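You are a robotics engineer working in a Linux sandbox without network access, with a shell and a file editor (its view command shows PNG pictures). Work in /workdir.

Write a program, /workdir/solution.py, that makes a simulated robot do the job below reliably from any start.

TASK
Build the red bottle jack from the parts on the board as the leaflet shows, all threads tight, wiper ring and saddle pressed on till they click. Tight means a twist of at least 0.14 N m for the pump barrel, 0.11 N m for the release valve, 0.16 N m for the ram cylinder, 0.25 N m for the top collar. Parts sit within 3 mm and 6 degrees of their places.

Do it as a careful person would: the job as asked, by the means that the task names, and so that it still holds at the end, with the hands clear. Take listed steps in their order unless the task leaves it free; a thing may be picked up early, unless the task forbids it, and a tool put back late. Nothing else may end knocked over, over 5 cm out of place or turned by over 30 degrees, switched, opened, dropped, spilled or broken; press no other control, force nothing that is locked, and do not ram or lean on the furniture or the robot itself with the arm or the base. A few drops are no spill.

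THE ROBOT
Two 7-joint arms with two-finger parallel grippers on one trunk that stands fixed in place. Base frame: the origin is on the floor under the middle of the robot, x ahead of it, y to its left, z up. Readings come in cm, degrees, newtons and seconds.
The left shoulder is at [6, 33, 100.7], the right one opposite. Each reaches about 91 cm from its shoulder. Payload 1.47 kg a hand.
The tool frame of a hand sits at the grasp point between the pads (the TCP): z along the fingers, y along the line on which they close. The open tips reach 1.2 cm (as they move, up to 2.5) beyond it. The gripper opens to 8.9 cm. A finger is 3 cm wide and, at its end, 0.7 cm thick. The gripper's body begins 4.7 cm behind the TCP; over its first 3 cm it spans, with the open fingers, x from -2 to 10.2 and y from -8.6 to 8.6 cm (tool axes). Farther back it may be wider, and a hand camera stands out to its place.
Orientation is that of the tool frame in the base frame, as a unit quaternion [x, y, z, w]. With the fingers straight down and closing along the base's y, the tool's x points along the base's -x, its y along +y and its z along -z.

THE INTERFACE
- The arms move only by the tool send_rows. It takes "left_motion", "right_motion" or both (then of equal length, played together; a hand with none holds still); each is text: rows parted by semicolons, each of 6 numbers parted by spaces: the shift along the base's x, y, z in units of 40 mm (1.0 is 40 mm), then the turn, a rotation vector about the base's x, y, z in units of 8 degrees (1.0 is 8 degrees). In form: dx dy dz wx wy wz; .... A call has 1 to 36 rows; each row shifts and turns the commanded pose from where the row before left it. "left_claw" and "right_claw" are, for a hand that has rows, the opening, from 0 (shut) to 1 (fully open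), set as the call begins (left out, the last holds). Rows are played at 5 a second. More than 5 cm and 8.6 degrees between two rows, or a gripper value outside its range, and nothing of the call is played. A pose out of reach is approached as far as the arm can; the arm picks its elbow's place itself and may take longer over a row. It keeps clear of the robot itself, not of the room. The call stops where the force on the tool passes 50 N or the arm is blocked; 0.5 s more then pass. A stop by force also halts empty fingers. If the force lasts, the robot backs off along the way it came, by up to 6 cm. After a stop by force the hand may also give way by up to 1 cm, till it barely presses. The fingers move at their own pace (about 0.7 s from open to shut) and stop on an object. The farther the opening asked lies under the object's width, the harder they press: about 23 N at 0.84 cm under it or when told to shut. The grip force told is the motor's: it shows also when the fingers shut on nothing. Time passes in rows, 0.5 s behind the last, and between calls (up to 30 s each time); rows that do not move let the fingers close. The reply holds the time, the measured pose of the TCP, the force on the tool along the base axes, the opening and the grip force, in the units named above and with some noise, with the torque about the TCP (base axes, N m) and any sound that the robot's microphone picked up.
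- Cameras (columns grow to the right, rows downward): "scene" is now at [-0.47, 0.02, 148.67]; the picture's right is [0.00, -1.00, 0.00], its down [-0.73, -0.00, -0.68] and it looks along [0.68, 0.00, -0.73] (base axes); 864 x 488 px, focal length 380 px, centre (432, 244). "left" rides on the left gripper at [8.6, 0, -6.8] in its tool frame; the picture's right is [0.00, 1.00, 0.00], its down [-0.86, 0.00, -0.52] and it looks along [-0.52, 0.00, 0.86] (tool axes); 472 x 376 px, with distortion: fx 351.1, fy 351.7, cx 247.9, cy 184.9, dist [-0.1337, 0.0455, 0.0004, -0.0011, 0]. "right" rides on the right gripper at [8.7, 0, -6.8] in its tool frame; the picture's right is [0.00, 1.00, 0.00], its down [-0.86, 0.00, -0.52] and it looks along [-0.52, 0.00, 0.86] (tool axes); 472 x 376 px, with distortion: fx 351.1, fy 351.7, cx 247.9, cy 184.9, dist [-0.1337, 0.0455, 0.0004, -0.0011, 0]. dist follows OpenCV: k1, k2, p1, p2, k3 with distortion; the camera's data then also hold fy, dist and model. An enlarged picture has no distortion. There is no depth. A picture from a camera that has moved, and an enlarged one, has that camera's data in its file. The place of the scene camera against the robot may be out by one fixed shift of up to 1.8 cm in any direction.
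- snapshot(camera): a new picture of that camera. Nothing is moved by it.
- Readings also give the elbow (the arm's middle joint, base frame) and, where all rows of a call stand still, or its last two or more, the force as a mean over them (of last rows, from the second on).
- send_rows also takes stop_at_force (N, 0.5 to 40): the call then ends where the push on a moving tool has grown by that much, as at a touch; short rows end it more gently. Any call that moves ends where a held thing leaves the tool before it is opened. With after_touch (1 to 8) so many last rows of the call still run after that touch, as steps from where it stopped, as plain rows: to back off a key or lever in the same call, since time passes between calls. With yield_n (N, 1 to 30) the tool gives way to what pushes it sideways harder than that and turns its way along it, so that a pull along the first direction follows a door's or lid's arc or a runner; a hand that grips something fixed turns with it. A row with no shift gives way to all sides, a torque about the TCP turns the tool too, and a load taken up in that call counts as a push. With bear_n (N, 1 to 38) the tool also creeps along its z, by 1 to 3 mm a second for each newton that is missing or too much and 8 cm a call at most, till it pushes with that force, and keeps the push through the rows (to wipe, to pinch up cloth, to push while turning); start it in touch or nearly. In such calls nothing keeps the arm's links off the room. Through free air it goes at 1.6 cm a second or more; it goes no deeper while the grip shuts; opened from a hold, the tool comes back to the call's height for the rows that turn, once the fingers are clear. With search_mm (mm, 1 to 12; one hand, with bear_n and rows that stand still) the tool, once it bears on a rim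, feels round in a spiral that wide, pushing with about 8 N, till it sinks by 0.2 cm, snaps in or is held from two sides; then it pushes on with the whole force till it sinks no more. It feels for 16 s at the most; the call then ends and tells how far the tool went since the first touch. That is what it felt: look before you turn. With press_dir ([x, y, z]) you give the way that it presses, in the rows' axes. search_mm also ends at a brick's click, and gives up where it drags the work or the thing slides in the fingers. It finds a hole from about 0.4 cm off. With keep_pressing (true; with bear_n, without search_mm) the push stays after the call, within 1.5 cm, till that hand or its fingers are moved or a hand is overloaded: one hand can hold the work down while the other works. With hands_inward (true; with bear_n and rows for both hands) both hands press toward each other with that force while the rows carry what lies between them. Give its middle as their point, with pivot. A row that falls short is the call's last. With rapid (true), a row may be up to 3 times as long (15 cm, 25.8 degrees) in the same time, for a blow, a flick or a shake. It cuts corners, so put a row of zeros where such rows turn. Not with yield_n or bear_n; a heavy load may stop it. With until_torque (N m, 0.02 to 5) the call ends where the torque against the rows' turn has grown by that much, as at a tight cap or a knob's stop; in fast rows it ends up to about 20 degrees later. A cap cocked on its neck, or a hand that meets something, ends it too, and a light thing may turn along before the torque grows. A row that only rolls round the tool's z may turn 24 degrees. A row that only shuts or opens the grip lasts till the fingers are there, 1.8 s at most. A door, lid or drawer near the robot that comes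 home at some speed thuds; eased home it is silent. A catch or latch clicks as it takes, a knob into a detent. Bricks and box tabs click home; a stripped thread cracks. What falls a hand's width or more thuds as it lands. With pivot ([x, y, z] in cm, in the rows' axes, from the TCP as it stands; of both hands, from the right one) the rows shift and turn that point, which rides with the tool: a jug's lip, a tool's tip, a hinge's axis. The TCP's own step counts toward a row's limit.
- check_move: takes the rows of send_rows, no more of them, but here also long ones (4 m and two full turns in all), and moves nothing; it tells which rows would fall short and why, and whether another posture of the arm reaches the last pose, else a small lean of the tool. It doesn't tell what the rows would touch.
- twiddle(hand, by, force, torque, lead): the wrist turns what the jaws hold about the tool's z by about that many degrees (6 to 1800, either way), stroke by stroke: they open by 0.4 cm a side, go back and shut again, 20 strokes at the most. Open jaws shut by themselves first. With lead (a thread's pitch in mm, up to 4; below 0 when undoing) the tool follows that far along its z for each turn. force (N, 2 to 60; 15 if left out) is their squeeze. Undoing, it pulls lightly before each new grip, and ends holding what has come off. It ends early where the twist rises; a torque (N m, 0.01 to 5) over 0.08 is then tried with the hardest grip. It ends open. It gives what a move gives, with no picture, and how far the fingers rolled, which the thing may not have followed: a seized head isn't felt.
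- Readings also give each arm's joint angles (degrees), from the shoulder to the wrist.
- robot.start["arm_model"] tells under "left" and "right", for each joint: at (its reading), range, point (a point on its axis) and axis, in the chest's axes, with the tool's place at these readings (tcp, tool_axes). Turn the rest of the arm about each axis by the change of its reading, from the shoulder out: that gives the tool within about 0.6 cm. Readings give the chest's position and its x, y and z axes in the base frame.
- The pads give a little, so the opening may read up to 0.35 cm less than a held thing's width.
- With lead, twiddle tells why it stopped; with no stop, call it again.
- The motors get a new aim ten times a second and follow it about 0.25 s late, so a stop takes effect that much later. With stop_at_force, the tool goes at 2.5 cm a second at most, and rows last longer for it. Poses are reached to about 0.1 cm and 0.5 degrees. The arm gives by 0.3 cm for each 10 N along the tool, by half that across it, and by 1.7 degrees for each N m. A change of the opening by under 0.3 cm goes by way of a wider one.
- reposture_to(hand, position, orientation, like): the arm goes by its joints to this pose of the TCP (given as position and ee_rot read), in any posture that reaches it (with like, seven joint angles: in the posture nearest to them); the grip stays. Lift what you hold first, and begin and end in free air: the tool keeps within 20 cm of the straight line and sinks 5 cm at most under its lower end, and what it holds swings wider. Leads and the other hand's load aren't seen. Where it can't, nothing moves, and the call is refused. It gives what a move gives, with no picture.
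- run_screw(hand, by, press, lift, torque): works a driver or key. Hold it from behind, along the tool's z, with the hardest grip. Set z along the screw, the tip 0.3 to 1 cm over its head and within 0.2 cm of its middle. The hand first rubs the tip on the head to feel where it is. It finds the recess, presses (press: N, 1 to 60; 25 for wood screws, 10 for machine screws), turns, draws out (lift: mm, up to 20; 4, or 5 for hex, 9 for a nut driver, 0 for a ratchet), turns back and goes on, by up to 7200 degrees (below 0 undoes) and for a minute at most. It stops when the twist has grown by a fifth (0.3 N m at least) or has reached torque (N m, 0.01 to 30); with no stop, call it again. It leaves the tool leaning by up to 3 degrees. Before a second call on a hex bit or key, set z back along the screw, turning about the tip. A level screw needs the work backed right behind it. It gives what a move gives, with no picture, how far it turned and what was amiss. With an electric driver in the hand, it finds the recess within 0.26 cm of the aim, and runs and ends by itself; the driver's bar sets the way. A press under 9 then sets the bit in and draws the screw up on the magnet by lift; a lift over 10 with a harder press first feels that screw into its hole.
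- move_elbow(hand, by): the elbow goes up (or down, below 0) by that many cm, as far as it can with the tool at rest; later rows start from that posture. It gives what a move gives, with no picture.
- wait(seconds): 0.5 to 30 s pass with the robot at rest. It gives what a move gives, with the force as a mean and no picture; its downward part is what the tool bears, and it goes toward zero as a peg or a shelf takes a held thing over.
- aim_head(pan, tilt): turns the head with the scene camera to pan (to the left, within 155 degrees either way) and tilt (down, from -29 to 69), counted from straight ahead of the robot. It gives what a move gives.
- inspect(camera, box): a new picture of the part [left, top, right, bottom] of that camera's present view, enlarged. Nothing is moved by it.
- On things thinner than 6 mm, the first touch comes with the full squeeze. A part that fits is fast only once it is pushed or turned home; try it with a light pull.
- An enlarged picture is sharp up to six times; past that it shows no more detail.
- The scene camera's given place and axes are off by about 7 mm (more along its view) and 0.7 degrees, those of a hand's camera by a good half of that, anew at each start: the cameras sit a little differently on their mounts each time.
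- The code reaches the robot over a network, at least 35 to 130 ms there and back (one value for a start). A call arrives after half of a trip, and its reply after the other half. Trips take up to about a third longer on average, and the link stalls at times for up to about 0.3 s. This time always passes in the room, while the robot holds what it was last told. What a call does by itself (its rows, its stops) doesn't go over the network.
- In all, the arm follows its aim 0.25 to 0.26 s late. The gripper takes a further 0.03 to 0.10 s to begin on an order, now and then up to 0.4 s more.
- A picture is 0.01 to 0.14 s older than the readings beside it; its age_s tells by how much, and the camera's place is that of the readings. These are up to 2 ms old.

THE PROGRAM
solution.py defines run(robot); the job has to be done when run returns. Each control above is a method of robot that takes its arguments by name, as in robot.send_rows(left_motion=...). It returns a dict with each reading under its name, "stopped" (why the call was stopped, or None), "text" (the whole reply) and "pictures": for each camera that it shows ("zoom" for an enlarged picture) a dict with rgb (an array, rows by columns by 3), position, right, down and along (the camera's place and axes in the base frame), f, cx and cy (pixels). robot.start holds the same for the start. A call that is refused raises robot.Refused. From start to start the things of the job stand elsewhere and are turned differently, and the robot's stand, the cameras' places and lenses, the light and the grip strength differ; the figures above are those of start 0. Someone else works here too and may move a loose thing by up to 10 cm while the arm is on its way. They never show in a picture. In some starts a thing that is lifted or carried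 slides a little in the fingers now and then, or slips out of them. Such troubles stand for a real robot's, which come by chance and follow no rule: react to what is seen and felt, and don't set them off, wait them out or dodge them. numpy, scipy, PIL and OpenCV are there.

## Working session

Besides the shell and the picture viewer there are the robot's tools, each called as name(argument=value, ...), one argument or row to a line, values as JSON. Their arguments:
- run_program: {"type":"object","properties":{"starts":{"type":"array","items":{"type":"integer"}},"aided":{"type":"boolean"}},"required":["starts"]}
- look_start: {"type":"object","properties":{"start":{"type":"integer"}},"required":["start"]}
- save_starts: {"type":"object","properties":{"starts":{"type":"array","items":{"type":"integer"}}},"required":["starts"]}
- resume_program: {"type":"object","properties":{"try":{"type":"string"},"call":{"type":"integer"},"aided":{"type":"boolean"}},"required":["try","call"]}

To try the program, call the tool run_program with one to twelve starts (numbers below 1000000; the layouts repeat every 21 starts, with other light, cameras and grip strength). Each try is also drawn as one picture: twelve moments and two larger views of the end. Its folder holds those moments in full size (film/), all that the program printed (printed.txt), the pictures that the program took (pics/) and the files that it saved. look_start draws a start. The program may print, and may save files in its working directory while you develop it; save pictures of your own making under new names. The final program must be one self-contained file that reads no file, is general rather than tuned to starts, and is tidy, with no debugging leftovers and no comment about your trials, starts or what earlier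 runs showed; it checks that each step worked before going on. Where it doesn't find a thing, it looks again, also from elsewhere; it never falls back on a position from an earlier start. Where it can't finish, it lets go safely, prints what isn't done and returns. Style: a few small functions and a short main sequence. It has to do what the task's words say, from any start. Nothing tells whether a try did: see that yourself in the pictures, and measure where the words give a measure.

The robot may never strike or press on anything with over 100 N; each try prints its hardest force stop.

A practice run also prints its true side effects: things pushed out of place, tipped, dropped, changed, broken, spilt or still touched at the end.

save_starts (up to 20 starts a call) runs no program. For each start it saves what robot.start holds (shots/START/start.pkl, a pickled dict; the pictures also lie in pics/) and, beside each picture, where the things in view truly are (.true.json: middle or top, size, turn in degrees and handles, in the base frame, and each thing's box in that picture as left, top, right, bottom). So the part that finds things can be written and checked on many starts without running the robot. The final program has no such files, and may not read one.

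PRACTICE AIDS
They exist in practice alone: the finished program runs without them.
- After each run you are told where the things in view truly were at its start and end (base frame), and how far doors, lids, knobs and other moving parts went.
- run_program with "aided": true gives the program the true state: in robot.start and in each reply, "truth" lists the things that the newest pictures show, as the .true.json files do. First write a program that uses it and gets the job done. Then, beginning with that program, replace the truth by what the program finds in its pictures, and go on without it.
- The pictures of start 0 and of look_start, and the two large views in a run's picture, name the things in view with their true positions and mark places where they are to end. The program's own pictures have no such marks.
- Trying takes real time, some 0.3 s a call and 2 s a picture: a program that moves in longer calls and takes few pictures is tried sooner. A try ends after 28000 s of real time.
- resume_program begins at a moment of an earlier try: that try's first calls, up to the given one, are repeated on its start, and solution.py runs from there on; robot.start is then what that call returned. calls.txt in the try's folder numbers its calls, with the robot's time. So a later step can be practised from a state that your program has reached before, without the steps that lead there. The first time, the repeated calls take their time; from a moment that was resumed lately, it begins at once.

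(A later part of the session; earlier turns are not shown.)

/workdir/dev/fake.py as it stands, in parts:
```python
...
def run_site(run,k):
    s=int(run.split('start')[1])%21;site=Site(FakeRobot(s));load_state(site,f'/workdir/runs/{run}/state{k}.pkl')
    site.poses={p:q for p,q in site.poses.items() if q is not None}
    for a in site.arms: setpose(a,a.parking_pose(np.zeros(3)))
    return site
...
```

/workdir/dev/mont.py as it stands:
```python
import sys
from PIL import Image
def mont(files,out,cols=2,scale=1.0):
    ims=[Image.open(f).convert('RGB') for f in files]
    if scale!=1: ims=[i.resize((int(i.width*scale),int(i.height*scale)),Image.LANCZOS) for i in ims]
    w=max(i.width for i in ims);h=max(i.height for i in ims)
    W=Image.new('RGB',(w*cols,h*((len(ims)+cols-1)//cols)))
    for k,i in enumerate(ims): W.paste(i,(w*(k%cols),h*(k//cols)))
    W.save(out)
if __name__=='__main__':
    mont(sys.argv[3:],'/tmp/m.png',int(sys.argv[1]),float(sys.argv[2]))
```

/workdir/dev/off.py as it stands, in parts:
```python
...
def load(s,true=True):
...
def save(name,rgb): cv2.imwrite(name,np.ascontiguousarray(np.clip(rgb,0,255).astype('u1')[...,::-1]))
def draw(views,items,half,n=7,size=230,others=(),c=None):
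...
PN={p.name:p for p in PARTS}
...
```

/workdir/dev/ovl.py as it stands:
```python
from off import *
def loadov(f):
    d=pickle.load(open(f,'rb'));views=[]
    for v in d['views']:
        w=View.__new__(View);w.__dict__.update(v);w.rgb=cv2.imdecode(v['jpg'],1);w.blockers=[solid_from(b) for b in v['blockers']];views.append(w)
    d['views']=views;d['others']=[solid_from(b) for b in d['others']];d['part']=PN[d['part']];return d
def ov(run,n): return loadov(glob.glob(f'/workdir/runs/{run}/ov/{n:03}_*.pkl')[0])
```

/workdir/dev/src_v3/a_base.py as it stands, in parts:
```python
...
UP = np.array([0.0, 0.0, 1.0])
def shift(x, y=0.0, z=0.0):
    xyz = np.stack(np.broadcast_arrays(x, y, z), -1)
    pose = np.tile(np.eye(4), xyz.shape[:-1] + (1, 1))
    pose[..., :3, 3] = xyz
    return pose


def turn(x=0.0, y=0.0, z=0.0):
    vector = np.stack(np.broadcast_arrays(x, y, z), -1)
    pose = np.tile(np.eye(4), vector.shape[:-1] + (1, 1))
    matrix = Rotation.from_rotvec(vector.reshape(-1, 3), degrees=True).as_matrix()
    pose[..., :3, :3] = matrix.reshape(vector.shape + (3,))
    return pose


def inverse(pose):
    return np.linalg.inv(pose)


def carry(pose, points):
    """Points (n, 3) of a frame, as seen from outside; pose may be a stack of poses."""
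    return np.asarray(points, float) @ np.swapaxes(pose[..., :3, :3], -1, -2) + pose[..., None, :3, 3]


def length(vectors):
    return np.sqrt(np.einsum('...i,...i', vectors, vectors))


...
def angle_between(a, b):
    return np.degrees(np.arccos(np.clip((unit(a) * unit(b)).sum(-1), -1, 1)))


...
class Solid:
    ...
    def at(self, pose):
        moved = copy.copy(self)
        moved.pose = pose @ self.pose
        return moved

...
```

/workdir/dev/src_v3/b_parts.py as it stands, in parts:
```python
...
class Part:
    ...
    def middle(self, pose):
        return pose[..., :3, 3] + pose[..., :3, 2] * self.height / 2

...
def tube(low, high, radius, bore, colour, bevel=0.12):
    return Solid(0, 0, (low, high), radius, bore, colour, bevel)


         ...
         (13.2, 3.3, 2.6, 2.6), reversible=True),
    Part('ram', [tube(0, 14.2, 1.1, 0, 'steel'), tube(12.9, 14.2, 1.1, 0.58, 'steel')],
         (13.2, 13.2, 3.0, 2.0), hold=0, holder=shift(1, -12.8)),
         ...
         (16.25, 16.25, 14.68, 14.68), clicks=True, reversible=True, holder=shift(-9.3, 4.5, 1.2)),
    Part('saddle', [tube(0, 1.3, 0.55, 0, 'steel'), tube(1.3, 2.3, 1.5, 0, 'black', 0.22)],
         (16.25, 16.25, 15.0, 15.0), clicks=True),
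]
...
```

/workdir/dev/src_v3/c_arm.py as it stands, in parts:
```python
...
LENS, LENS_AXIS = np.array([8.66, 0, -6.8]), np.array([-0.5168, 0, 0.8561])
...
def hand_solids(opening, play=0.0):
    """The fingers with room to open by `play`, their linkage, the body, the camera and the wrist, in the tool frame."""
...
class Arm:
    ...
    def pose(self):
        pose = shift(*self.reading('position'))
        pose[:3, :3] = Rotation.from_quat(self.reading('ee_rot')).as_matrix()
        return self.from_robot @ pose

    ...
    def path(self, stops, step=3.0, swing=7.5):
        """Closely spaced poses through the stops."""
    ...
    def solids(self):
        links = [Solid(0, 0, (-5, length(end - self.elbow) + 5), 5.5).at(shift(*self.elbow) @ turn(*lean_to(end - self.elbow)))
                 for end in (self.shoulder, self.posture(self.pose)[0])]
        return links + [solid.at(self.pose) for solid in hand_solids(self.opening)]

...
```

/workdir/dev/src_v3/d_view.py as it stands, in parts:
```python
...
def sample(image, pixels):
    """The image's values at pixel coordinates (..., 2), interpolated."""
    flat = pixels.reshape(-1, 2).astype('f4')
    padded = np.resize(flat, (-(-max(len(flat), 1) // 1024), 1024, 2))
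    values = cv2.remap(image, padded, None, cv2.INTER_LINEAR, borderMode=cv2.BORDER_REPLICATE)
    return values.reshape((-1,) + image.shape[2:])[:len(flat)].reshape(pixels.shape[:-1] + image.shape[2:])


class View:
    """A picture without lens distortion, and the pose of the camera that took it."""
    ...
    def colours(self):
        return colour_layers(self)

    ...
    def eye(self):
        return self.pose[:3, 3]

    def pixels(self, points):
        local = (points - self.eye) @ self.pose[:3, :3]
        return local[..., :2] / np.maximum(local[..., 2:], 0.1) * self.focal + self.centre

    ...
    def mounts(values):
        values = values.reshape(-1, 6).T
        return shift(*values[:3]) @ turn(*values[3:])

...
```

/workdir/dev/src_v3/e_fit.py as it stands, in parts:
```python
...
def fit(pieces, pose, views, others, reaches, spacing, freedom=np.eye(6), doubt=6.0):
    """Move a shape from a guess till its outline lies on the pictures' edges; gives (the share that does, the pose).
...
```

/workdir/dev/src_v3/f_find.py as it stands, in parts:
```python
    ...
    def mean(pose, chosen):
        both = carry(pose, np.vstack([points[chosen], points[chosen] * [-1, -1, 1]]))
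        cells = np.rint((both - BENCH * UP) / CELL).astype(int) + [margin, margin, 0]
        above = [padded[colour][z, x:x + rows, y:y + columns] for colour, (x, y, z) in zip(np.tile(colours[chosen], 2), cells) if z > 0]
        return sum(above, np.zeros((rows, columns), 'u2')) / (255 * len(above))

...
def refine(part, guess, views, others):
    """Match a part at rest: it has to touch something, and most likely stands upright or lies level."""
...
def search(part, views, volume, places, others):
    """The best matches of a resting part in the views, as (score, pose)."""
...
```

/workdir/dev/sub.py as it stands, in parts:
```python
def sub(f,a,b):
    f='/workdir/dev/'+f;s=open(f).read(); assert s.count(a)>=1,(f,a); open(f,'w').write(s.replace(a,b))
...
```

```bash
cd /workdir/runs; grep -A90 "STATE 10" 020_start37/trace.txt | cut -c1-150 | grep -v "shut" | head -70; cd ../dev; python mont.py 2 0.8 ../runs/020_start37/ov/{079,080,081,084,085,086,106,107}_*.jpg
```

```text
STATE 10 call 1214 t 1939.3 cpu 250s rss 443MB
 #74 still sr 1.12 tilt 180.0 ERR [-0.09 -0.03 0.05] 180
saddle left pitch 120.0 w 3.0 7.91 False t 1939.3 call 1216
 #75 take slr 1.03 [-0. 0.05 -0. ] tilt 180.0 ERR [-0.05 0.03 0.03] 180
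 #76 held slr 0.64 0.64 [-0.01 0. 0.07] 1.03 tilt 90.18 ERR [-0.02 -0.01 0.01] 90
 put [-0.04 0.01 -0.27] [-0.4 0.3 -0.7] TRUE [-9.99 0.02 0.7 ] 90 -1.0
 #77 still slr 0.11 tilt 61.54 ERR [-0.81 -0.91 0.85] 53
 #78 examine slr 0.09 tilt 62.55 ERR [-0.82 -0.9 0.85] 53
 #79 around slrrrr 0.87 tilt 123.92
saddle left pitch -90.0 w 3.0 7.12 True t 2033.0 call 1273
 #80 take slr 0.9 [0.45 0.08 0. ] tilt 123.92 ERR [ 0.16 -1.01 0.78] 53
 #81 held slr 0.38 0.37 [0.32 0. 0.25] -1.1 tilt 0.34 ERR [-0.12 0.03 -0.96] 163
 entered False [ 0. -0.03 15.78] [-0.3 0.3 -0.4]
 lowered [ 0.13 0.07 15.53] [-0.4 0.5 -0.4] TRUE [ 0.21 0.02 16.5 ] 164 108.0
 press 8 [ 0.14 -0. 15.51] [1.1 1.5 7.5] []
 press 12 [ 0.16 -0.02 15.45] [ 0.2 1.1 11.7] []
 press 16 [ 0.14 0.05 15.08] [-1.1 2.9 15.8] []
 press 20 [ 0.14 0.03 15.09] [-2.2 3.8 19.2] []
 #82 still slr 1.14 tilt 3.91 ERR [ 0.07 -0.08 -1.22] 180
 #83 examine slr 1.14 tilt 3.92 ERR [ 0.07 -0.08 -1.22] 180
 #84 around slrrrr 1.22 tilt 0.0
saddle right pitch -10.0 w 3.0 2.75 True t 2136.1 call 1337
 #85 take slr 1.11 [0.01 0.01 0. ] tilt 0.0 ERR [ 0.02 -0.04 -1.26] 180
 #86 held slr 0.46 0.42 [ 0.42 -0. -0.57] -3.86 tilt 0.17 ERR [ 0.35 0.16 -0.66] 180
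 entered False [ 0.02 0.04 15.78] [0.3 0.2 0.2]
 lowered [ 0.04 0.01 15.53] [-1.2 0.2 1. ] TRUE [-0.29 -0.08 16.3 ] 180 120.0
 press 8 [ 0.07 0.01 15.52] [-1.3 -0.7 6.6] []
 press 12 [ 0.08 0.02 15.51] [-0.1 -0.6 10. ] []
 press 16 [ 0.06 0.07 15.42] [ 0.9 -0.4 15.8] []
 press 20 [ 0.08 0.09 15.38] [-0.9 -2.1 19.1] []
 #87 still slr 1.05 tilt 0.0 ERR [-0.03 0.01 -1.22] 180
 #88 examine slr 1.11 tilt 0.0 ERR [-0.04 0.01 -1.25] 180
saddle right pitch -10.0 w 3.0 2.74 True t 2186.1 call 1383
 #89 take slr 1.12 [ 0.01 -0.01 0. ] tilt 0.0 ERR [-0.03 0. -1.25] 180
 #90 held slr 0.46 0.46 [-0.07 0. -0.08] -10.5 tilt 0.29 ERR [ 0.01 -0.03 -1.22] 180
 entered False [ 0. -0.01 15.66] [-0.1 0.6 -0.2]
 lowered [-0.04 0.08 15.08] [0.2 0.4 0.3] TRUE [-0.09 0.02 16.4 ] 180 130.0
 press 8 [-0.04 0.08 14.93] [-0.4 0.7 7.4] []
 press 12 [ 0. 0.09 14.93] [-1. 0.6 11.9] []
 press 16 [ 0.01 0.1 14.92] [-3.1 -1.6 17.5] []
 press 20 [ 0.03 0.11 14.9 ] [-4. -2.8 19.5] []
 #91 still slr 1.12 tilt 3.73 ERR [ 0.04 -0.02 -1.22] 180
saddle right pitch -10.0 w 3.0 2.75 True t 2235.7 call 1426
 #92 take slr 1.1 [ 0.01 -0.06 0. ] tilt 1.17 ERR [ 0. 0.03 -1.3 ] 180
 #93 held slr 0.49 0.46 [ 0.02 0. -0.03] -14.96 tilt 0.21 ERR [ 0. -0.04 -1.24] 179
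 entered False [ 0.08 -0.08 15.63] [-0.9 0.2 -0.2]
 lowered [-0.13 0.02 14.97] [ 0.7 0.1 -0.6] TRUE [-0.09 0.02 16.3 ] 179 115.0
 press 8 [-0.01 0.05 14.94] [-2.2 -1. 7.8] []
 press 12 [ 0.03 0.08 14.93] [-2.2 -0.9 11.4] []
 press 16 [ 0.05 0.09 14.93] [-2.7 -1.4 13.5] []
 press 20 [ 0.06 0.11 14.9 ] [-1.3 -2.5 17.2] []
 #94 still slr 1.12 tilt 3.63 ERR [ 0.09 -0.09 -1.22] 180
saddle right pitch -10.0 w 3.0 2.75 True t 2287.1 call 1470
 #95 take slr 1.09 [ 0.04 -0.03 0. ] tilt 1.16 ERR [ 0.06 -0.04 -1.3 ] 180
 #96 held slr 0.46 0.46 [-0.01 0. -0.11] -5.29 tilt 0.59 ERR [-0.03 -0.02 -1.2 ] 179
 entered False [ 0.05 -0.07 15.73] [ 0.2 -0.5 -1.4]
 lowered [-0.06 -0.01 15.06] [ 0.1 -1. -0.5] TRUE [-0.09 0.02 16.4 ] 179 100.0
 press 8 [ 0.03 0.01 14.89] [-1.2 -0.6 6.3] []
 press 12 [ 0.07 0.02 14.87] [-2.6 -0.5 10.8] []
 press 16 [ 0.07 0.04 14.86] [-2.7 -1.2 16.6] []
 press 20 [ 0.07 0.05 14.84] [-3.1 -2.1 20. ] []
 #97 still slr 1.12 tilt 0.0 ERR [ 0.01 -0.01 -1.26] 180
saddle right pitch -10.0 w 3.0 2.75 True t 2335.7 call 1509
 #98 take slr 1.02 [ 0.01 -0.06 0. ] tilt 1.27 ERR [ 0.05 -0.03 -1.35] 180
 #99 held slr 0.46 0.45 [-0.01 -0. -0.13] -4.56 tilt 0.1 ERR [-0.02 -0.06 -1.28] 178
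 entered False [ 0.02 -0.04 15.85] [ 0.1 -0.3 -0.9]
 lowered [ 0.05 0.02 14.91] [ 0.1 -0.2 -1.2] TRUE [ 0.01 0.02 16.3 ] 179 85.0
 press 8 [ 0.11 0.04 14.86] [-0.4 -0.3 6.3] []
 press 12 [ 0.12 0.06 14.84] [-2.2 -1.9 13.8] []
 press 16 [ 0.13 0.06 14.84] [-2.4 -2.4 15.8] []
```

View /tmp/m.png

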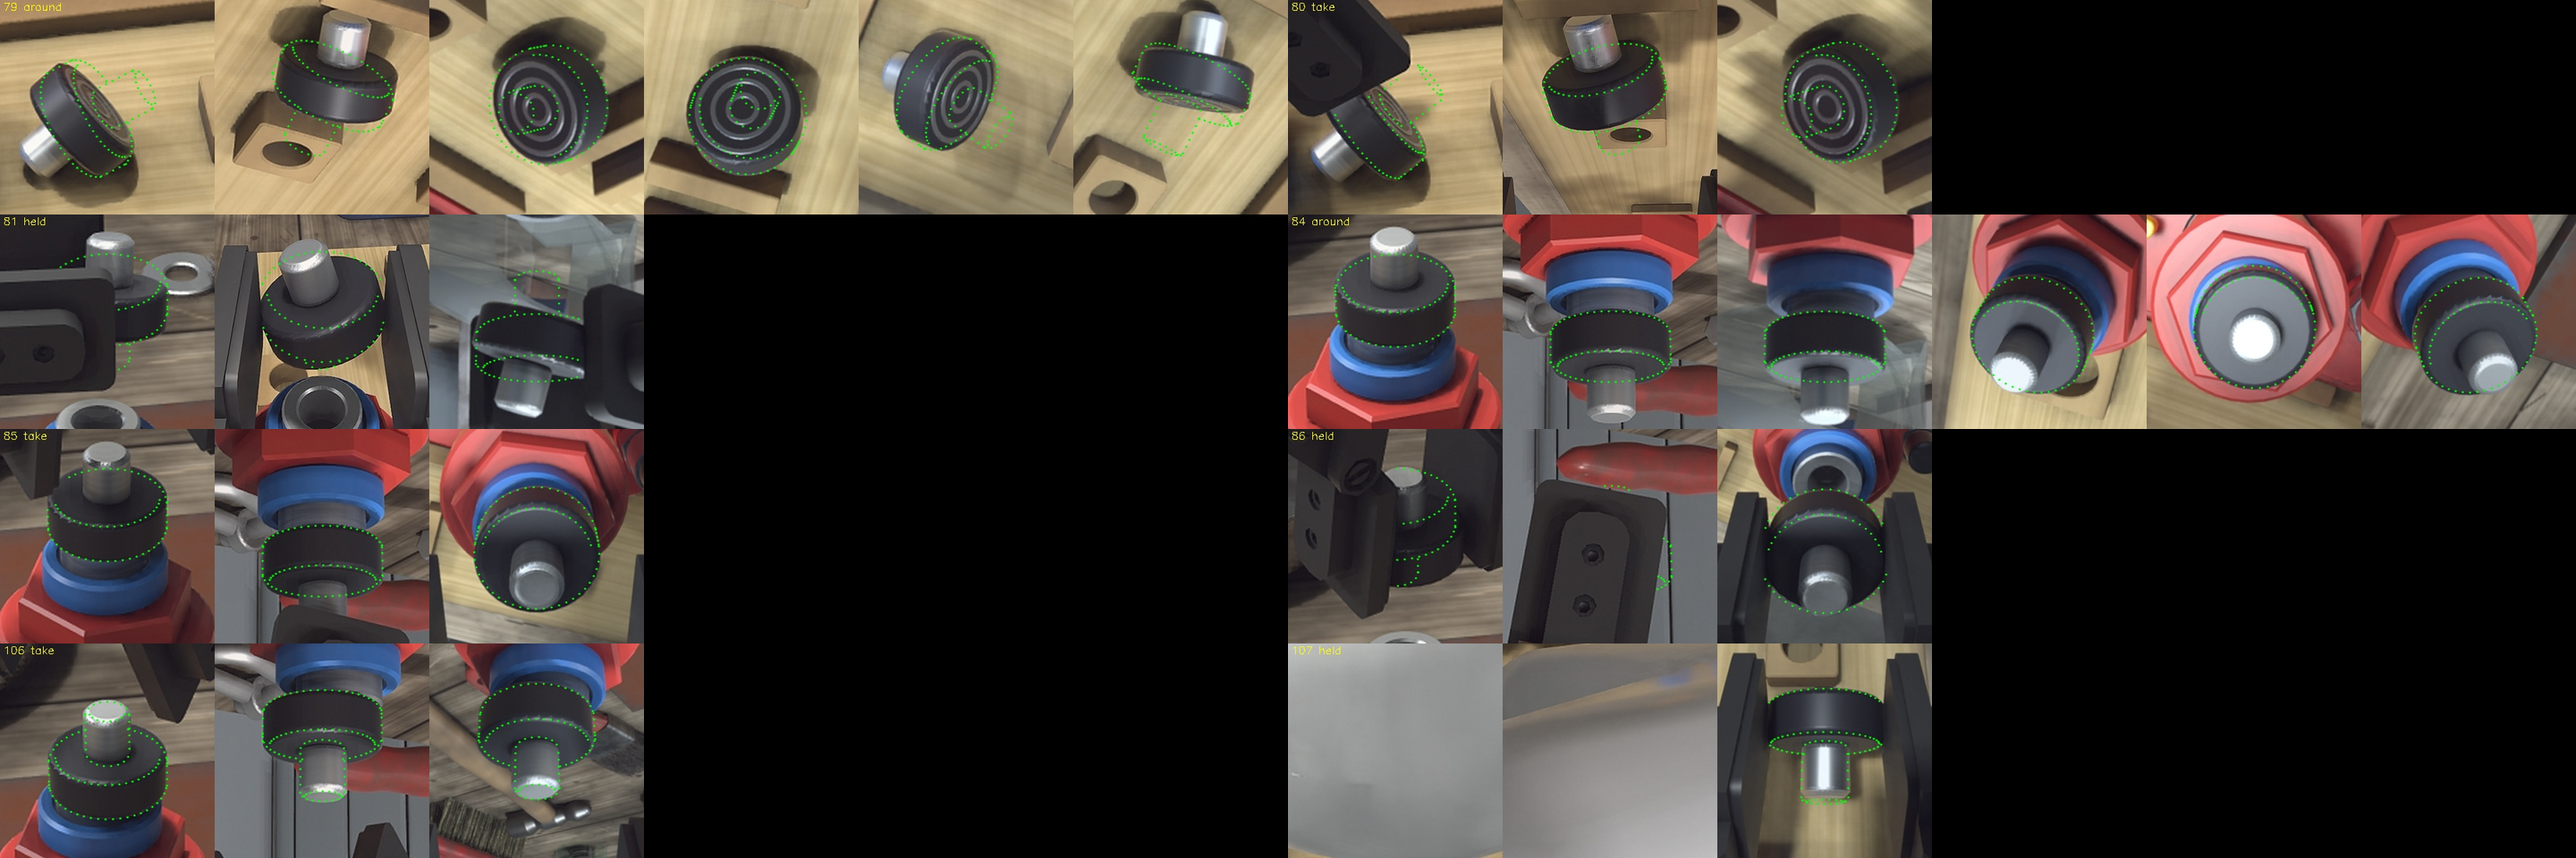

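```bash
cd /workdir/dev; grep -A200 "#102" ../runs/020_start37/trace.txt | cut -c1-130 | grep -v "shut\|press" | head -24; cat > t.py <<'E'
from ovl import *
def alikes(part,pose):
    m=shift(0, 0, np.linspace(part.height, 2 * part.handle.pose[2, 3], 4)) @ turn(x=180)
    return pose@np.vstack([shift(0,0,(0,)),m])
for n in (77,79,80,82,84,85,87,88,91,94):
    d=ov('020_start37',n);part=d['part']
    print(n,[(round(float(s),2),int(angle_between(p[:3,2],UP))) for s,p in (refine(part,g,d['views'],d['others']) for g in alikes(part,d['pose']))])
E
OMP_NUM_THREADS=1 python t.py
```

```text
 #102 held slr 0.46 0.43 [ 0.42 -0. -0.66] -7.08 tilt 0.06 ERR [ 0.3 0.13 -0.7 ] 178
 entered False [ 0.05 -0.02 15.8 ] [ 0.5 0.2 -0.2]
 lowered [-0.03 0. 15.52] [-1.2 1. -0.5] TRUE [-0.29 -0.18 16.3 ] 179 85.0
 #103 still slr 0.42 tilt 0.0 ERR [ 0.06 -0.02 -0.29] 180
 #104 examine slr 0.43 tilt 0.0 ERR [ 0.07 -0.03 -0.3 ] 180
 #105 around slrrrr 1.23 tilt 180.0
saddle right pitch -150.0 w 3.0 4.04 False t 2460.7 call 1612
 #106 take slr 1.1 [-0.02 0.01 0. ] tilt 180.0 ERR [ 0.01 -0.06 0.02] 180
 #107 held slr 0.55 0.55 [ 0.27 -0. 0.05] 12.13 tilt 89.91 ERR [-0.02 0.06 0.38] 88
 put [ 0.02 -0.05 0.41] [0.1 0.4 0.6] TRUE [-9.99 -0.08 0.4 ] 88 179.0
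 #108 still slr 1.21 tilt 90.0 ERR [ 0.05 0.01 -0.04] 90
 #109 examine slr 1.21 tilt 90.0 ERR [ 0.05 0.01 -0.04] 90
 #110 around slrrrr 1.24 tilt 90.0
saddle right pitch 30.0 w 3.0 4.01 True t 2559.5 call 1671
 #111 take slr 1.16 [0.01 0.02 0. ] tilt 90.0 ERR [ 0.04 0.01 -0.03] 90
 #112 held slr 0.6 0.6 [0.08 0. 0.08] -1.65 tilt 0.07 ERR [-0. -0. -0.] 1
 entered False [ 0.04 -0.03 15.7 ] [-0.4 -0.2 -0.5]
 lowered [-0. 0.01 15.19] [0.7 0.6 1.7] TRUE [ 0.01 0.02 15.1 ] 1 -176.0
 SOUND 1701 ['heard: snap']
 #113 seated slr 1.0 [ 0.1 0.06 -0.04] tilt 0.0 ERR [-0.01 0.04 -0.14] 0
END 2617.9 11 cpu 310s rss 443MB
77 [(0.08, 63), (0.95, 125), (0.07, 90), (0.49, 113), (-0.02, 90)]
79 [(1.04, 126), (0.04, 0), (0.71, 90), (1.22, 53), (1.22, 53)]
80 [(0.95, 126), (0.21, 58), (0.87, 90), (1.16, 52), (1.16, 53)]
82 [(1.09, 0), (0.64, 179), (0.75, 175), (0.76, 163), (0.96, 179)]
84 [(1.2, 0), (0.74, 179), (0.84, 179), (1.12, 179), (1.12, 179)]
85 [(1.18, 0), (0.74, 176), (0.7, 175), (0.68, 142), (1.15, 179)]
87 [(1.11, 0), (0.66, 179), (0.67, 179), (1.06, 179), (0.98, 176)]
88 [(1.15, 0), (0.62, 179), (0.66, 179), (1.03, 179), (1.04, 179)]
91 [(1.1, 0), (0.64, 179), (0.77, 151), (0.88, 179), (0.87, 179)]
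94 [(1.11, 0), (0.64, 179), (0.75, 179), (0.89, 179), (0.88, 179)]
```

```bash
cd /workdir/dev; python - <<'E'
from sub import *
sub('b_parts.py',"""[tube(0, 14.2, 1.1, 0, 'steel'), tube(12.9, 14.2, 1.1, 0.58, 'steel')],""","""[tube(0, 14.2, 1.1, 0, 'steel'), tube(12.9, 14.2, 1.1, 0.58, 'steel'), tube(0.25, 0.85, 1.11, 0, 'blue', 0)],""")
E
cat sub.py; grep -n "'ram'" src/b_parts.py; cat > fliptest.py <<'E'
from ovl import *
def alikes(part,pose):
    m=shift(0, 0, np.linspace(part.height, 2 * part.handle.pose[2, 3], 4)) @ turn(x=180)
    return pose@np.vstack([shift(0,0,(0,)),m])
k=int(sys.argv[1]);R=[]
for run in sorted(glob.glob('/workdir/runs/0*/ov'))[k::2]:
  last={}
  for f in sorted(glob.glob(run+'/*.pkl')):
    if not re.search('still|examine|around',f): continue
    d=pickle.load(open(f,'rb'))
    if PN[d['part']].reversible: continue
    d=loadov(f);part=d['part'];t=d.get('truth') or (last.get(part) if 'around' in f else None);last[part]=t
    if not t or length(part.middle(d['pose'])-t[0])>2: continue
    M=[refine(part,g,d['views'],d['others']) for g in alikes(part,d['pose'])]
    rows=[(s,fit(part.pieces,p,d['views'],d['others'],(0.1,),part.spacing,doubt=1000)[0],length(part.middle(p)-t[0]),abs(angle_between(p[:3,2],UP)-t[1]),angle_between(p[:3,2],d['pose'][:3,2])) for s,p in M]
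    R.append((f[14:-4],part.name,np.array(rows)));pickle.dump(R,open(f'/tmp/flip{k}.pkl','wb'))
E
export OMP_NUM_THREADS=1; (timeout 560 python fliptest.py 0 & timeout 560 python fliptest.py 1; wait); cat > t.py <<'E'
import pickle,numpy as np
np.set_printoptions(suppress=True,precision=2,linewidth=200)
R=sum([pickle.load(open(f'/tmp/flip{k}.pkl','rb')) for k in(0,1)],[]);print(len(R))
from collections import defaultdict
D=defaultdict(list)
for f,n,r in R:
    good=(r[:,2]<0.35)&(r[:,3]<12)
    if not good.any(): print('nogood',f,n,r[0]);continue
    g=np.flatnonzero(good)[r[good,0].argmax()];bad=np.abs(r[:,4]-r[g,4])>90
    if not bad.any(): continue
    b=np.flatnonzero(bad)[r[bad,0].argmax()]
    D[n].append((r[g,0]-r[b,0],r[g,1]/r[b,1]))
for n,v in D.items():
    v=np.array(v);print(n,len(v),'score margin',np.sort(v[:,0])[:12],'evidence ratio',np.sort(v[:,1])[:8])
E
python t.py
```

```text
def sub(f,a,b):
    f='/workdir/dev/'+f;s=open(f).read(); assert s.count(a)>=1,(f,a); open(f,'w').write(s.replace(a,b))
def subdef(f,name,new):
    import re
    f='/workdir/dev/'+f;s=open(f).read();m=re.search(r'^( *)def '+name+r'\(.*?\n(?=\n*(?:(?!\1 )\S|\1\S|\Z))',s,re.S|re.M);assert m,name
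    open(f,'w').write(s[:m.start()]+new.strip('\n')+'\n'+s[m.end():] if new.strip() else s[:m.start()]+s[m.end():].lstrip('\n'))
62:    Part('ram', [tube(0, 14.2, 1.1, 0, 'steel'), tube(12.9, 14.2, 1.1, 0.58, 'steel')],
277
nogood 020_start37/ov/077_still saddle [ 0.08  0.03  1.45 10.93  3.53]
nogood 020_start37/ov/078_examine saddle [ 0.31  0.02  1.37 37.   28.19]
top collar 40 score margin [0.18 0.19 0.19 0.19 0.21 0.21 0.26 0.27 0.27 0.28 0.29 0.29] evidence ratio [1.38 1.43 1.43 1.45 1.45 1.47 1.7  1.73]
ram 37 score margin [-0.03 -0.01 -0.    0.    0.01  0.01  0.01  0.02  0.02  0.02  0.02  0.02] evidence ratio [1.18 1.33 1.34 1.35 1.36 1.36 1.39 1.39]
release valve 34 score margin [0.64 0.65 0.66 0.66 0.67 0.67 0.67 0.67 0.68 0.69 0.69 0.7 ] evidence ratio [0.97 0.97 0.97 0.97 0.98 0.99 1.   1.01]
saddle 73 score margin [-0.28 -0.23 -0.23 -0.22 -0.15 -0.12 -0.11 -0.09 -0.05 -0.01  0.01  0.02] evidence ratio [0.9  0.91 0.92 0.92 0.93 0.94 0.94 0.95]
pump plunger 36 score margin [0.17 0.17 0.2  0.39 0.39 0.42 0.43 0.43 0.43 0.43 0.45 0.45] evidence ratio [1.61 1.62 1.62 1.63 1.64 1.68 1.71 1.73]
pump barrel 55 score margin [0.22 0.25 0.27 0.27 0.27 0.28 0.28 0.28 0.29 0.29 0.29 0.29] evidence ratio [0.98 1.05 1.08 1.12 1.21 1.23 1.24 1.24]Traceback (most recent call last):
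  File "<stdin>", line 2, in <module>
  File "/workdir/dev/sub.py", line 2, in sub
    f='/workdir/dev/'+f;s=open(f).read(); assert s.count(a)>=1,(f,a); open(f,'w').write(s.replace(a,b))
                          ~~~~^^^
FileNotFoundError: [Errno 2] No such file or directory: '/workdir/dev/b_parts.py'
```

```bash
cd /workdir/dev; cat >> t.py <<'E'
for f,n,r in R:
    good=(r[:,2]<0.35)&(r[:,3]<12)
    if n!='saddle' or not good.any(): continue
    g=np.flatnonzero(good)[r[good,0].argmax()];bad=np.abs(r[:,4]-r[g,4])>90
    if not bad.any(): continue
    b=np.flatnonzero(bad)[r[bad,0].argmax()]
    if r[g,0]-r[b,0]<0.2 : print(f,r[g,:2],r[b,:2],round(r[g,1]/r[b,1],2))
E
python t.py | tail -n +10; python - <<'E'
from sub import *
sub('src/b_parts.py',"""[tube(0, 14.2, 1.1, 0, 'steel'), tube(12.9, 14.2, 1.1, 0.58, 'steel')],""","""[tube(0, 14.2, 1.1, 0, 'steel'), tube(12.9, 14.2, 1.1, 0.58, 'steel'), tube(0.25, 0.85, 1.11, 0, 'blue', 0)],""")
E
sed -i "s/if PN\[d\['part'\]\].reversible: continue/if d['part']!='ram': continue/" fliptest.py; export OMP_NUM_THREADS=1; (timeout 560 python fliptest.py 0 & timeout 560 python fliptest.py 1; wait); python t.py
```

```text
016_start13/ov/011_examine [0.94 0.03] [0.78 0.03] 0.95
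016_start13/ov/012_around [0.99 0.06] [0.85 0.06] 1.0
016_start13/ov/046_examine [0.89 0.03] [0.81 0.03] 0.93
016_start13/ov/047_around [1.01 0.06] [0.83 0.06] 1.01
019_start34/ov/011_examine [0.96 0.03] [0.82 0.04] 0.94
019_start34/ov/012_around [0.99 0.06] [0.85 0.07] 0.97
019_start34/ov/027_examine [0.97 0.03] [0.8  0.04] 0.97
019_start34/ov/028_around [1.   0.07] [0.84 0.07] 0.98
020_start23/ov/011_examine [0.92 0.03] [0.88 0.03] 0.95
020_start31/ov/009_examine [1.08 0.03] [0.93 0.03] 0.97
020_start31/ov/010_around [1.12 0.07] [0.96 0.07] 1.03
020_start31/ov/052_examine [1.08 0.04] [0.93 0.03] 1.02
020_start31/ov/053_around [1.11 0.07] [0.94 0.07] 1.04
020_start31/ov/075_examine [1.09 0.03] [0.96 0.04] 0.98
020_start31/ov/076_around [1.13 0.07] [0.97 0.07] 1.03
020_start31/ov/088_examine [1.11 0.04] [0.97 0.04] 0.98
020_start31/ov/089_around [1.13 0.07] [0.97 0.07] 1.03
020_start31/ov/101_examine [1.11 0.04] [0.96 0.04] 1.02
020_start31/ov/102_around [1.13 0.07] [0.96 0.07] 1.03
020_start37/ov/079_around [1.22 0.08] [1.04 0.07] 1.06
020_start37/ov/082_still [0.96 0.05] [1.09 0.03] 1.38
020_start37/ov/083_examine [0.98 0.05] [1.13 0.03] 1.39
020_start37/ov/084_around [1.12 0.08] [1.2  0.06] 1.36
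020_start37/ov/087_still [1.06 0.05] [1.11 0.03] 1.39
020_start37/ov/088_examine [1.04 0.04] [1.15 0.03] 1.37
020_start37/ov/091_still [0.88 0.05] [1.1  0.03] 1.37
020_start37/ov/094_still [0.89 0.05] [1.11 0.03] 1.37
020_start37/ov/097_still [0.83 0.05] [1.12 0.03] 1.38
020_start37/ov/100_still [0.88 0.05] [1.1  0.03] 1.38
020_start37/ov/105_around [1.21 0.08] [1.21 0.06] 1.34
020_start37/ov/108_still [1.19 0.04] [1.12 0.04] 1.12
020_start37/ov/109_examine [1.2  0.04] [1.12 0.04] 1.14
020_start37/ov/110_around [1.23 0.08] [1.1  0.07] 1.16
016_start2/ov/011_examine [0.98 0.03] [0.86 0.03] 0.97
016_start8/ov/009_examine [0.99 0.03] [0.82 0.03] 1.1
019_start23/ov/011_examine [0.9  0.03] [0.89 0.03] 0.94
019_start23/ov/061_examine [0.89 0.03] [0.79 0.03] 1.11
019_start23/ov/062_still [0.93 0.03] [0.74 0.03] 1.08
019_start23/ov/065_still [0.91 0.03] [0.77 0.03] 1.08
019_start23/ov/066_examine [0.9  0.03] [0.75 0.03] 1.13
019_start23/ov/067_around [1.08 0.06] [0.96 0.07] 0.91
019_start26/ov/030_examine [0.89 0.02] [0.81 0.02] 0.92
019_start26/ov/066_still [0.97 0.03] [0.85 0.03] 1.03
020_start21/ov/009_examine [0.95 0.03] [0.93 0.02] 1.43
020_start21/ov/010_around [1.01 0.07] [0.91 0.05] 1.28
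020_start21/ov/053_still [1.01 0.03] [0.98 0.02] 1.36
020_start34/ov/011_examine [0.98 0.03] [0.82 0.04] 0.95
020_start34/ov/012_around [1.02 0.07] [0.84 0.07] 1.0
020_start34/ov/045_examine [0.99 0.03] [0.79 0.04] 0.96
020_start34/ov/046_around [1.   0.07] [0.81 0.06] 1.14
020_start34/ov/077_still [0.93 0.03] [0.83 0.04] 0.9
020_start39/ov/058_still [1.18 0.04] [1.02 0.04] 1.14
020_start39/ov/059_examine [1.18 0.04] [1.01 0.04] 1.15
020_start39/ov/060_around [1.22 0.08] [1.08 0.07] 1.13
37
ram 37 score margin [0.03 0.06 0.06 0.07 0.08 0.08 0.08 0.08 0.08 0.08 0.09 0.09] evidence ratio [1.19 1.2  1.22 1.24 1.24 1.25 1.26 1.27]
```

```bash
cd /workdir/dev; cp t.py flipsum.py; cat > t.py <<'E'
from ovl import *
for run,n in (('020_start21',10),('019_start23',67)):
  d=ov(run,n);pose=d['pose'];r=np.arange(0,1.6,0.05);a=np.radians(np.arange(0,360,10))
  for v in d['views'][-3:]:
    P=carry(pose,np.c_[np.outer(r,np.cos(a)).ravel(),np.outer(r,np.sin(a)).ravel(),np.full(len(r)*len(a),2.3)])
    print(sample(v.rgb,v.pixels(P)).reshape(len(r),-1).mean(1).astype(int))
print((r*100).round().astype(int))
E
python t.py
```

```text
[41 40 41 40 41 40 41 42 42 42 43 43 44 45 46 47 47 48 49 50 51 51 52 53 54 55 57 59 62 62 63 64]
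[36 37 36 37 39 42 46 49 48 45 41 39 40 43 46 49 49 47 42 40 41 44 48 52 53 51 45 41 38 39 39 41]
[73 74 75 75 75 75 76 76 76 76 77 77 75 72 69 67 64 61 59 57 56 55 53 52 51 49 48 51 59 64 66 67]
[ 98  98  98  98 104 129 141 119 119 132 121 103 103 125 139 117 118 133 123 103 103 126 139 121 120 139 117  85  74  67  63  81]
[40 40 40 40 40 41 58 66 64 57 41 40 40 41 57 65 66 58 43 42 42 43 63 72 72 62 49 45 40 46 53 59]
[ 54  54  54  54  54  55  73 102 108  74  55  54  53  54  71 100 110  74  55  54  53  54  69 100 114  77  57  53  53  63  88  95]
[  0   5  10  15  20  25  30  35  40  45  50  55  60  65  70  75  80  85  90  95 100 105 110 115 120 125 130 135 140 145 150 155]
```

```bash
cd /workdir/dev; python - <<'E'
from sub import *
sub('src/b_parts.py',"""tube(1.3, 2.3, 1.5, 0, 'black', 0.22)],
         (16.25, 16.25, 15.0, 15.0), clicks=True),""","""tube(1.3, 2.3, 1.5, 0, 'black', 0.22), tube(2.29, 2.3, 1.08, 0.88, 'black', 0)],
         (16.25, 16.25, 15.0, 15.0), hold=1, clicks=True),""")
E
sed -i "s/!='ram'/!='saddle'/" fliptest.py; sed -i 's/<0.2 : print/<0.15 : print/' flipsum.py; export OMP_NUM_THREADS=1; (timeout 560 python fliptest.py 0 & timeout 560 python fliptest.py 1; wait); python flipsum.py
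```

```text
75
nogood 020_start37/ov/077_still saddle [ 0.12  0.04  1.45 11.35  2.86]
nogood 020_start37/ov/078_examine saddle [ 0.22  0.03  1.39 37.   28.09]
saddle 73 score margin [0.07 0.07 0.07 0.08 0.08 0.1  0.11 0.11 0.11 0.13 0.14 0.14] evidence ratio [0.92 0.94 1.04 1.04 1.04 1.05 1.05 1.05]
016_start13/ov/011_examine [0.93 0.06] [0.79 0.03] 1.63
020_start31/ov/010_around [1.11 0.11] [0.97 0.07] 1.55
020_start31/ov/088_examine [1.11 0.07] [0.97 0.04] 1.8
020_start31/ov/089_around [1.11 0.12] [0.97 0.07] 1.58
020_start31/ov/102_around [1.11 0.11] [0.97 0.07] 1.53
020_start37/ov/082_still [1.05 0.05] [0.94 0.04] 1.05
020_start37/ov/083_examine [1.07 0.05] [0.94 0.04] 1.04
020_start37/ov/087_still [1.06 0.05] [0.99 0.04] 1.06
020_start37/ov/088_examine [1.05 0.04] [0.97 0.04] 1.04
020_start37/ov/091_still [1.06 0.05] [0.95 0.04] 1.04
020_start37/ov/094_still [1.05 0.05] [0.94 0.04] 1.05
020_start37/ov/097_still [1.04 0.05] [0.96 0.04] 1.06
020_start37/ov/100_still [1.04 0.05] [0.94 0.04] 1.06
019_start23/ov/067_around [1.13 0.12] [0.98 0.07] 1.63
020_start34/ov/011_examine [0.89 0.05] [0.82 0.03] 1.71
020_start34/ov/077_still [0.89 0.05] [0.82 0.04] 1.44
```

```bash
cd /workdir/dev; cat > tours.py <<'E'
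from fake import *
import json
from PIL import Image
def run_tours(run,k=0):
    site=run_site(run,k);L=[l.split(' ',3) for l in open(f'/workdir/runs/{run}/log.txt')]
    return site,L
def pic(site,run,n,cam):
    f=glob.glob(f'/workdir/runs/{run}/pics/{n:03}_*.png')[0];p=json.load(open(f[:-3]+'json'));p['rgb']=np.array(Image.open(f).convert('RGB'))
    v=View(cam,p);v.pose=site.from_robot@v.given@site.mounts[cam];v.board_colour=site.board_colours[cam]
    C=np.eye(4);C[:3]=np.transpose([[0,1,0],[-.8561,0,-.5168],LENS_AXIS,LENS])
    if cam!='scene': v.blockers=[q.at(site.from_robot@v.given@inverse(C)) for q in hand_solids(8.89)[:8]]
    return v
def tours(run,site,offset=0):
    P=[(int(l.split()[0]),l.split()[2],re.search("camera': '(\\w+)",l)[1]) for l in open(f'/workdir/runs/{run}/log.txt') if "'camera'" in l];out=[]
    for i in range(len(P)-3):
        if [p[1:] for p in P[i:i+3]]==[('inspect','scene')]*3 and P[i+2][0]==P[i][0]+2:
            j=i+3
            while j<len(P) and P[j][0]==P[j-1][0]+1: j+=1
            while j<len(P) and P[j][1]=='snapshot': j+=1
            out.append([pic(site,run,n+offset,c) for n,_,c in P[i:j]])
    return out
E
cat > t.py <<'E'
from tours import *
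site=run_site('020_start31',7);T=tours('020_start31',site);print([len(t) for t in T])
V=T[2];ram=PN['ram'];pose=shift(-1.95,19.7,0)
s,pose=refine(ram,pose,V,site.solids(ram));print(s,pose[:3,3])
a=draw(V,[(ram.pieces,pose)],9,n=9,size=200)
for v in V: v.rgb=np.dstack([v.colours[...,3]]*2+[np.maximum(v.colours[...,3],v.colours[...,1])])
save('/tmp/m.png',np.vstack([a,draw(V,[(ram.pieces,pose)],9,n=9,size=200)]))
for a,b in zip(T[0],T[2]): print(a.camera,(a.eye-b.eye).round(2),end=' ')
E
python t.py
```

```text
Traceback (most recent call last):
  File "/workdir/dev/t.py", line 2, in <module>
    site=run_site('020_start31',7);T=tours('020_start31',site);print([len(t) for t in T])
                                     ~~~~~^^^^^^^^^^^^^^^^^^^^
  File "/workdir/dev/tours.py", line 20, in tours
    out.append([pic(site,run,n+offset,c) for n,_,c in P[i:j]])
                ~~~^^^^^^^^^^^^^^^^^^^^^
  File "/workdir/dev/tours.py", line 8, in pic
    f=glob.glob(f'/workdir/runs/{run}/pics/{n:03}_*.png')[0];p=json.load(open(f[:-3]+'json'));p['rgb']=np.array(Image.open(f).convert('RGB'))
      ~~~~~~~~~~~~~~~~~~~~~~~~~~~~~~~~~~~~~~~~~~~~~~~~~~~^^^
IndexError: list index out of range
```

```bash
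cd /workdir/runs/020_start31; ls pics | grep png | sort -n | head -32 | tr '\n' ' '; echo; grep "'camera'" log.txt | head -26 | awk '{print $1,$3,$5}' | tr '\n' ' '; ls pics | grep png | sort -n | tail -3; ls pics | grep -c png;  grep -c "'camera'" log.txt
```

```text
000_left.png 000_right.png 000_scene.png 014_scene.png 016_scene.png 024_zoom.png 025_zoom.png 026_zoom.png 027_zoom.png 028_zoom.png 035_left.png 040_left.png 044_left.png 049_left.png 054_left.png 060_left.png 065_left.png 069_left.png 085_right.png 090_right.png 094_right.png 099_right.png 103_right.png 109_right.png 114_right.png 118_right.png 126_zoom.png 128_zoom.png 129_zoom.png 130_zoom.png 131_zoom.png 132_zoom.png 
10 snapshot 'scene'} 12 snapshot 'scene'} 19 inspect 'scene', 20 inspect 'scene', 21 inspect 'scene', 22 inspect 'left', 23 inspect 'right', 29 snapshot 'left'} 33 snapshot 'left'} 37 snapshot 'left'} 41 snapshot 'left'} 45 snapshot 'left'} 50 snapshot 'left'} 54 snapshot 'left'} 58 snapshot 'left'} 70 snapshot 'right'} 74 snapshot 'right'} 78 snapshot 'right'} 82 snapshot 'right'} 86 snapshot 'right'} 91 snapshot 'right'} 95 snapshot 'right'} 99 snapshot 'right'} 105 inspect 'scene', 106 inspect 'left', 107 inspect 'right', 1825_zoom.png
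1830_zoom.png
1835_zoom.png
434
431
```

```bash
cd /workdir/dev; python - <<'E'
from sub import *
sub('tours.py',"""f=glob.glob(f'/workdir/runs/{run}/pics/{n:03}_*.png')[0]""","""f=sorted(glob.glob(f'/workdir/runs/{run}/pics/*.png'),key=lambda f:int(os.path.basename(f).split('_')[0]))[n+3]""")
sub('tours.py',"""pic(site,run,n+offset,c) for n,_,c in P[i:j]""","""pic(site,run,n,P[n][2]) for n in range(i,j)""")
E
python t.py
```

```text
[21, 21, 21, 21, 21]
0.9591939511197849 [-2.16 18.77  0.01]
scene [0. 0. 0.] scene [0. 0. 0.] scene [0. 0. 0.] left [-1.44  0.27  3.92] right [-1.98 -0.96  3.64] left [-3.51 -0.66  3.92] left [-3.28 -0.47  3.73] left [-2.52 -0.75  5.76] left [-2.93  1.55  6.92] left [-3.08  0.22  5.12] left [-2.43 -0.49  4.13] left [-3.04 -0.93  3.51] left [-3.04 -0.05  3.81] right [-2.23 -0.52  3.86] right [-2.32 -0.62  3.88] right [-2.14 -0.6   3.53] right [-2.45 -0.53  3.71] right [-2.42 -1.09  3.68] right [-2.21 -0.22  3.72] right [-2.82 -0.82  3.72] right [-2.54 -1.04  3.84] 
```

View /tmp/m.png

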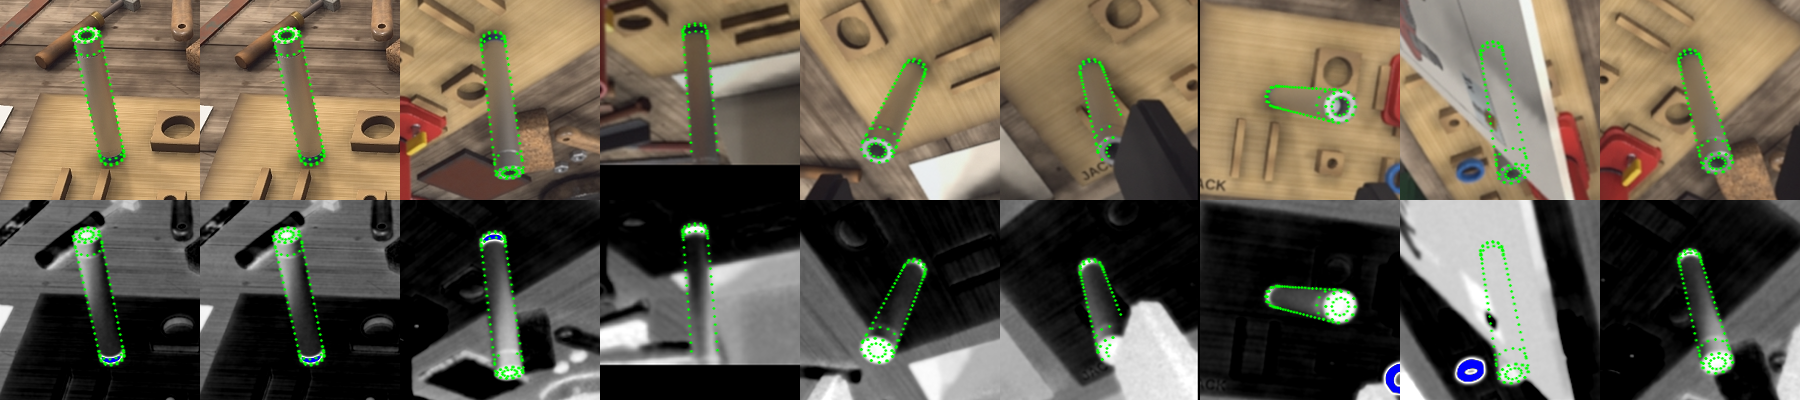

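```bash
cd /workdir/runs; grep -h -v "is fitted" 019_*/printed.txt 020_*/printed.txt | cut -c1-110 | sort | uniq -c | sort -rn; grep -A22 "STATE 3" 020_start34/trace.txt | cut -c1-170; grep "^53[2-9]" 020_start34/log.txt | cut -c1-300
```

```text
     14 Trying again, as the fingers met something beside the pump barrel.
      8 Trying again, as the fingers met something beside the check valve.
      6 Trying again, as the ram cylinder does not get tight.
      4 Looking for the saddle.
      3 Looking for the ram.
      2 Trying again, as the right arm did not get there (stopped in row 1 (right hand): the held thing left the tool;
      2 Trying again, as the fingers met something beside the ram cylinder.
      1 Trying again, as the right arm finds no way to its goal.
      1 Trying again, as the release valve does not go in.
      1 Trying again, as the ram does not go in.
      1 Trying again, as the ram cylinder is no longer where it was.
      1 Trying again, as the oil tank is no longer where it was.
      1 Trying again, as the left arm did not get there (stopped in row 7 (left hand): the force on the tool passed it
      1 Trying again, as the left arm did not get there (stopped in row 4 (left hand): the held thing left the tool; t
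      1 Trying again, as the left arm did not get there (stopped in row 10 (left hand): the held thing left the tool; 
      1 Trying again, as the left arm did not get there (stopped in row 1 (left hand): the held thing left the tool; t
      1 Trying again, as the hand met something beside the release valve.
      1 Trying again, as row 5 steps farther than a row can; nothing moved.
      1 The saddle slipped out of the fingers.
      1 The ram slipped out of the fingers.
      1 The pump plunger slipped out of the fingers.
      1 The pump barrel slipped out of the fingers.
      1 The check valve slipped out of the fingers.
      1 Stopped, as the saddle is nowhere to be seen. Not fitted: saddle
      1 Stopped, as the release valve does not come up. Not fitted: release valve, ram cylinder, tank seal, oil tank, 
      1 Stopped, as the ram is nowhere to be seen. Not fitted: ram, top collar, wiper ring, saddle
      1 Stopped, as the ram cylinder could not be fitted. Not fitted: ram cylinder, tank seal, oil tank, ram, top coll
      1 Stopped, as the pump barrel could not be fitted. Not fitted: pump barrel, pump plunger, release valve, ram cyl
      1 Stopped, as the left arm would have to stretch too far. Not fitted: check valve, pump barrel, pump plunger, re
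      1 Stopped, as the check valve could not be fitted. Not fitted: check valve, pump barrel, pump plunger, release v
      1 Looking for the release valve.
      1 Looking for the ram cylinder.
      1 Looking for the pump plunger.
      1 Looking for the oil tank.
      1 Looking for the check valve.
STATE 3 call 496 t 748.9 cpu 98s rss 446MB
 #30 still slr 1.2 tilt 0.0 ERR [0.05 0.02 0.02] 0
release valve left pitch -20.0 w 0.6 3.46 True t 748.9 call 499
 #31 take slr 1.21 [0.03 0. 0. ] tilt 0.0 ERR [0.07 0.02 0.02] 0
 shut 0.68 [-0.8 -1.2 -0.1] 27.4
 #32 held slr 0.63 0.63 [ 0.02 0. -0.03] -0.39 tilt 0.34 ERR [ 0.05 0.03 -0.08] 0
 entered False [0.01 5.16 1.51] [ 2.7 -1.2 0.1]
 lowered [-0.03 5.17 1.26] [ 3.1 -1.8 0.1] TRUE [0.01 5.18 1.3 ] 0 -94.0
 stroke 180 180.33 False [-0.07 5.16 1.17] 0.68 [ 0.9 -2.8 5. ] TRUE [-0.09 5.18 1.2 ] 0 85.0
TROUBLE the hand met something beside the release valve call 538
 #33 held slr 0.17 0.17 [ 0.73 0. -0.2 ] -6.16 tilt 0.17 ERR [ -0.41 -25.38 1.14] 0
 put [ 0.03 -0.09 -0.22] [-0.2 -0.4 0.7] TRUE [-0.09 5.18 1.3 ] 0 134.0
 #34 still slr 0.17 tilt 0.0 ERR [ -0.8 -25.02 -1.23] 0
 #35 examine slr 0.19 tilt 0.0 ERR [ -0.88 -25.2 -1.23] 0
 #36 around slrrrr 0.16 tilt 0.0
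 #37 examine slr 1.3 tilt 90.0 ERR [ 0.02 0.04 -0.03] 90
 #38 around slrlll 1.38 tilt 90.0
 #39 examine slr 1.24 tilt 0.0 ERR [-0.04 0.01 -0.01] 0
 #40 examine slr 0.9 tilt 0.0 ERR [-0.01 0.01 -0.06] 0
 #41 examine slr 1.19 tilt 180.0 ERR [0.01 0. 0.05] 0
 #42 examine slr 1.23 tilt 0.0 ERR [ 0.03 0. -0.04] 0
 #43 examine slr 1.21 tilt 180.0 ERR [0.03 0.01 0.01] 0
 #44 examine slr 1.25 tilt 0.0 ERR [ 0. 0.01 -0.02] 0
532 t801.3 send_rows {'left_motion': '23r', 'bear_n': 6, 'press_dir': [0, 0, -1], 'until_torque': 0.11} [[62.02, 10.56, 93.28], [0.9, -2.8, 5.0], [-0.01, 0.03, 0.01], 0.68, [-38.7, 55.9, 79.3, 91.6, -39.6, 67.1, -52.5]] []
533 t801.3 snapshot {'camera': 'scene'}  
534 t803.5 send_rows {'left_motion': '1r', 'left_claw': 0.16853932584269662} [[62.01, 10.56, 93.27], [-0.1, -0.7, 0.0], [0.03, 0.02, 0.01], 1.49, [-38.7, 55.9, 79.3, 91.6, -39.6, 67.0, -52.5]] []
535 t808.9 send_rows {'left_motion': '24r'} [[61.99, 8.0, 95.28], [-0.9, -0.9, 3.1], [-0.01, -0.01, -0.02], 1.49, [10.5, 42.0, 34.5, 65.2, -38.1, 91.4, 129.6]] []
536 t809.8 send_rows {'left_motion': '1r', 'stop_at_force': 6} [[61.9, 7.83, 95.3], [0.2, 0.2, 2.0], [0.15, -0.07, 0.0], 1.49, [11.7, 42.9, 34.1, 63.6, -38.5, 93.0, 129.1]] []
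537 t810.6 send_rows {'left_motion': '1r', 'stop_at_force': 6} [[61.94, 7.86, 95.55], [-0.1, 0.8, 0.5], [-0.03, 0.01, -0.02], 1.49, [11.4, 42.6, 34.2, 63.6, -38.2, 92.8, 128.9]] []
538 t812.0 send_rows {'left_motion': '8r', 'stop_at_force': 6} [[62.0, 7.79, 95.25], [0.2, -0.9, 1.7], [-0.04, -0.03, 0.0], 1.49, [11.4, 42.4, 34.0, 64.3, -38.1, 91.9, 129.1]] ["stopped in row 4 (left hand): the force on the tool changed by as much as was asked; the commanded pose now lies on the ro
539 t813.1 send_rows {'left_motion': '2r'} [[62.0, 7.83, 95.25], [0.3, -1.5, 2.0], [-0.02, 0.02, -0.02], 1.49, [11.3, 42.4, 34.0, 64.3, -38.1, 92.0, 129.0]] []
```

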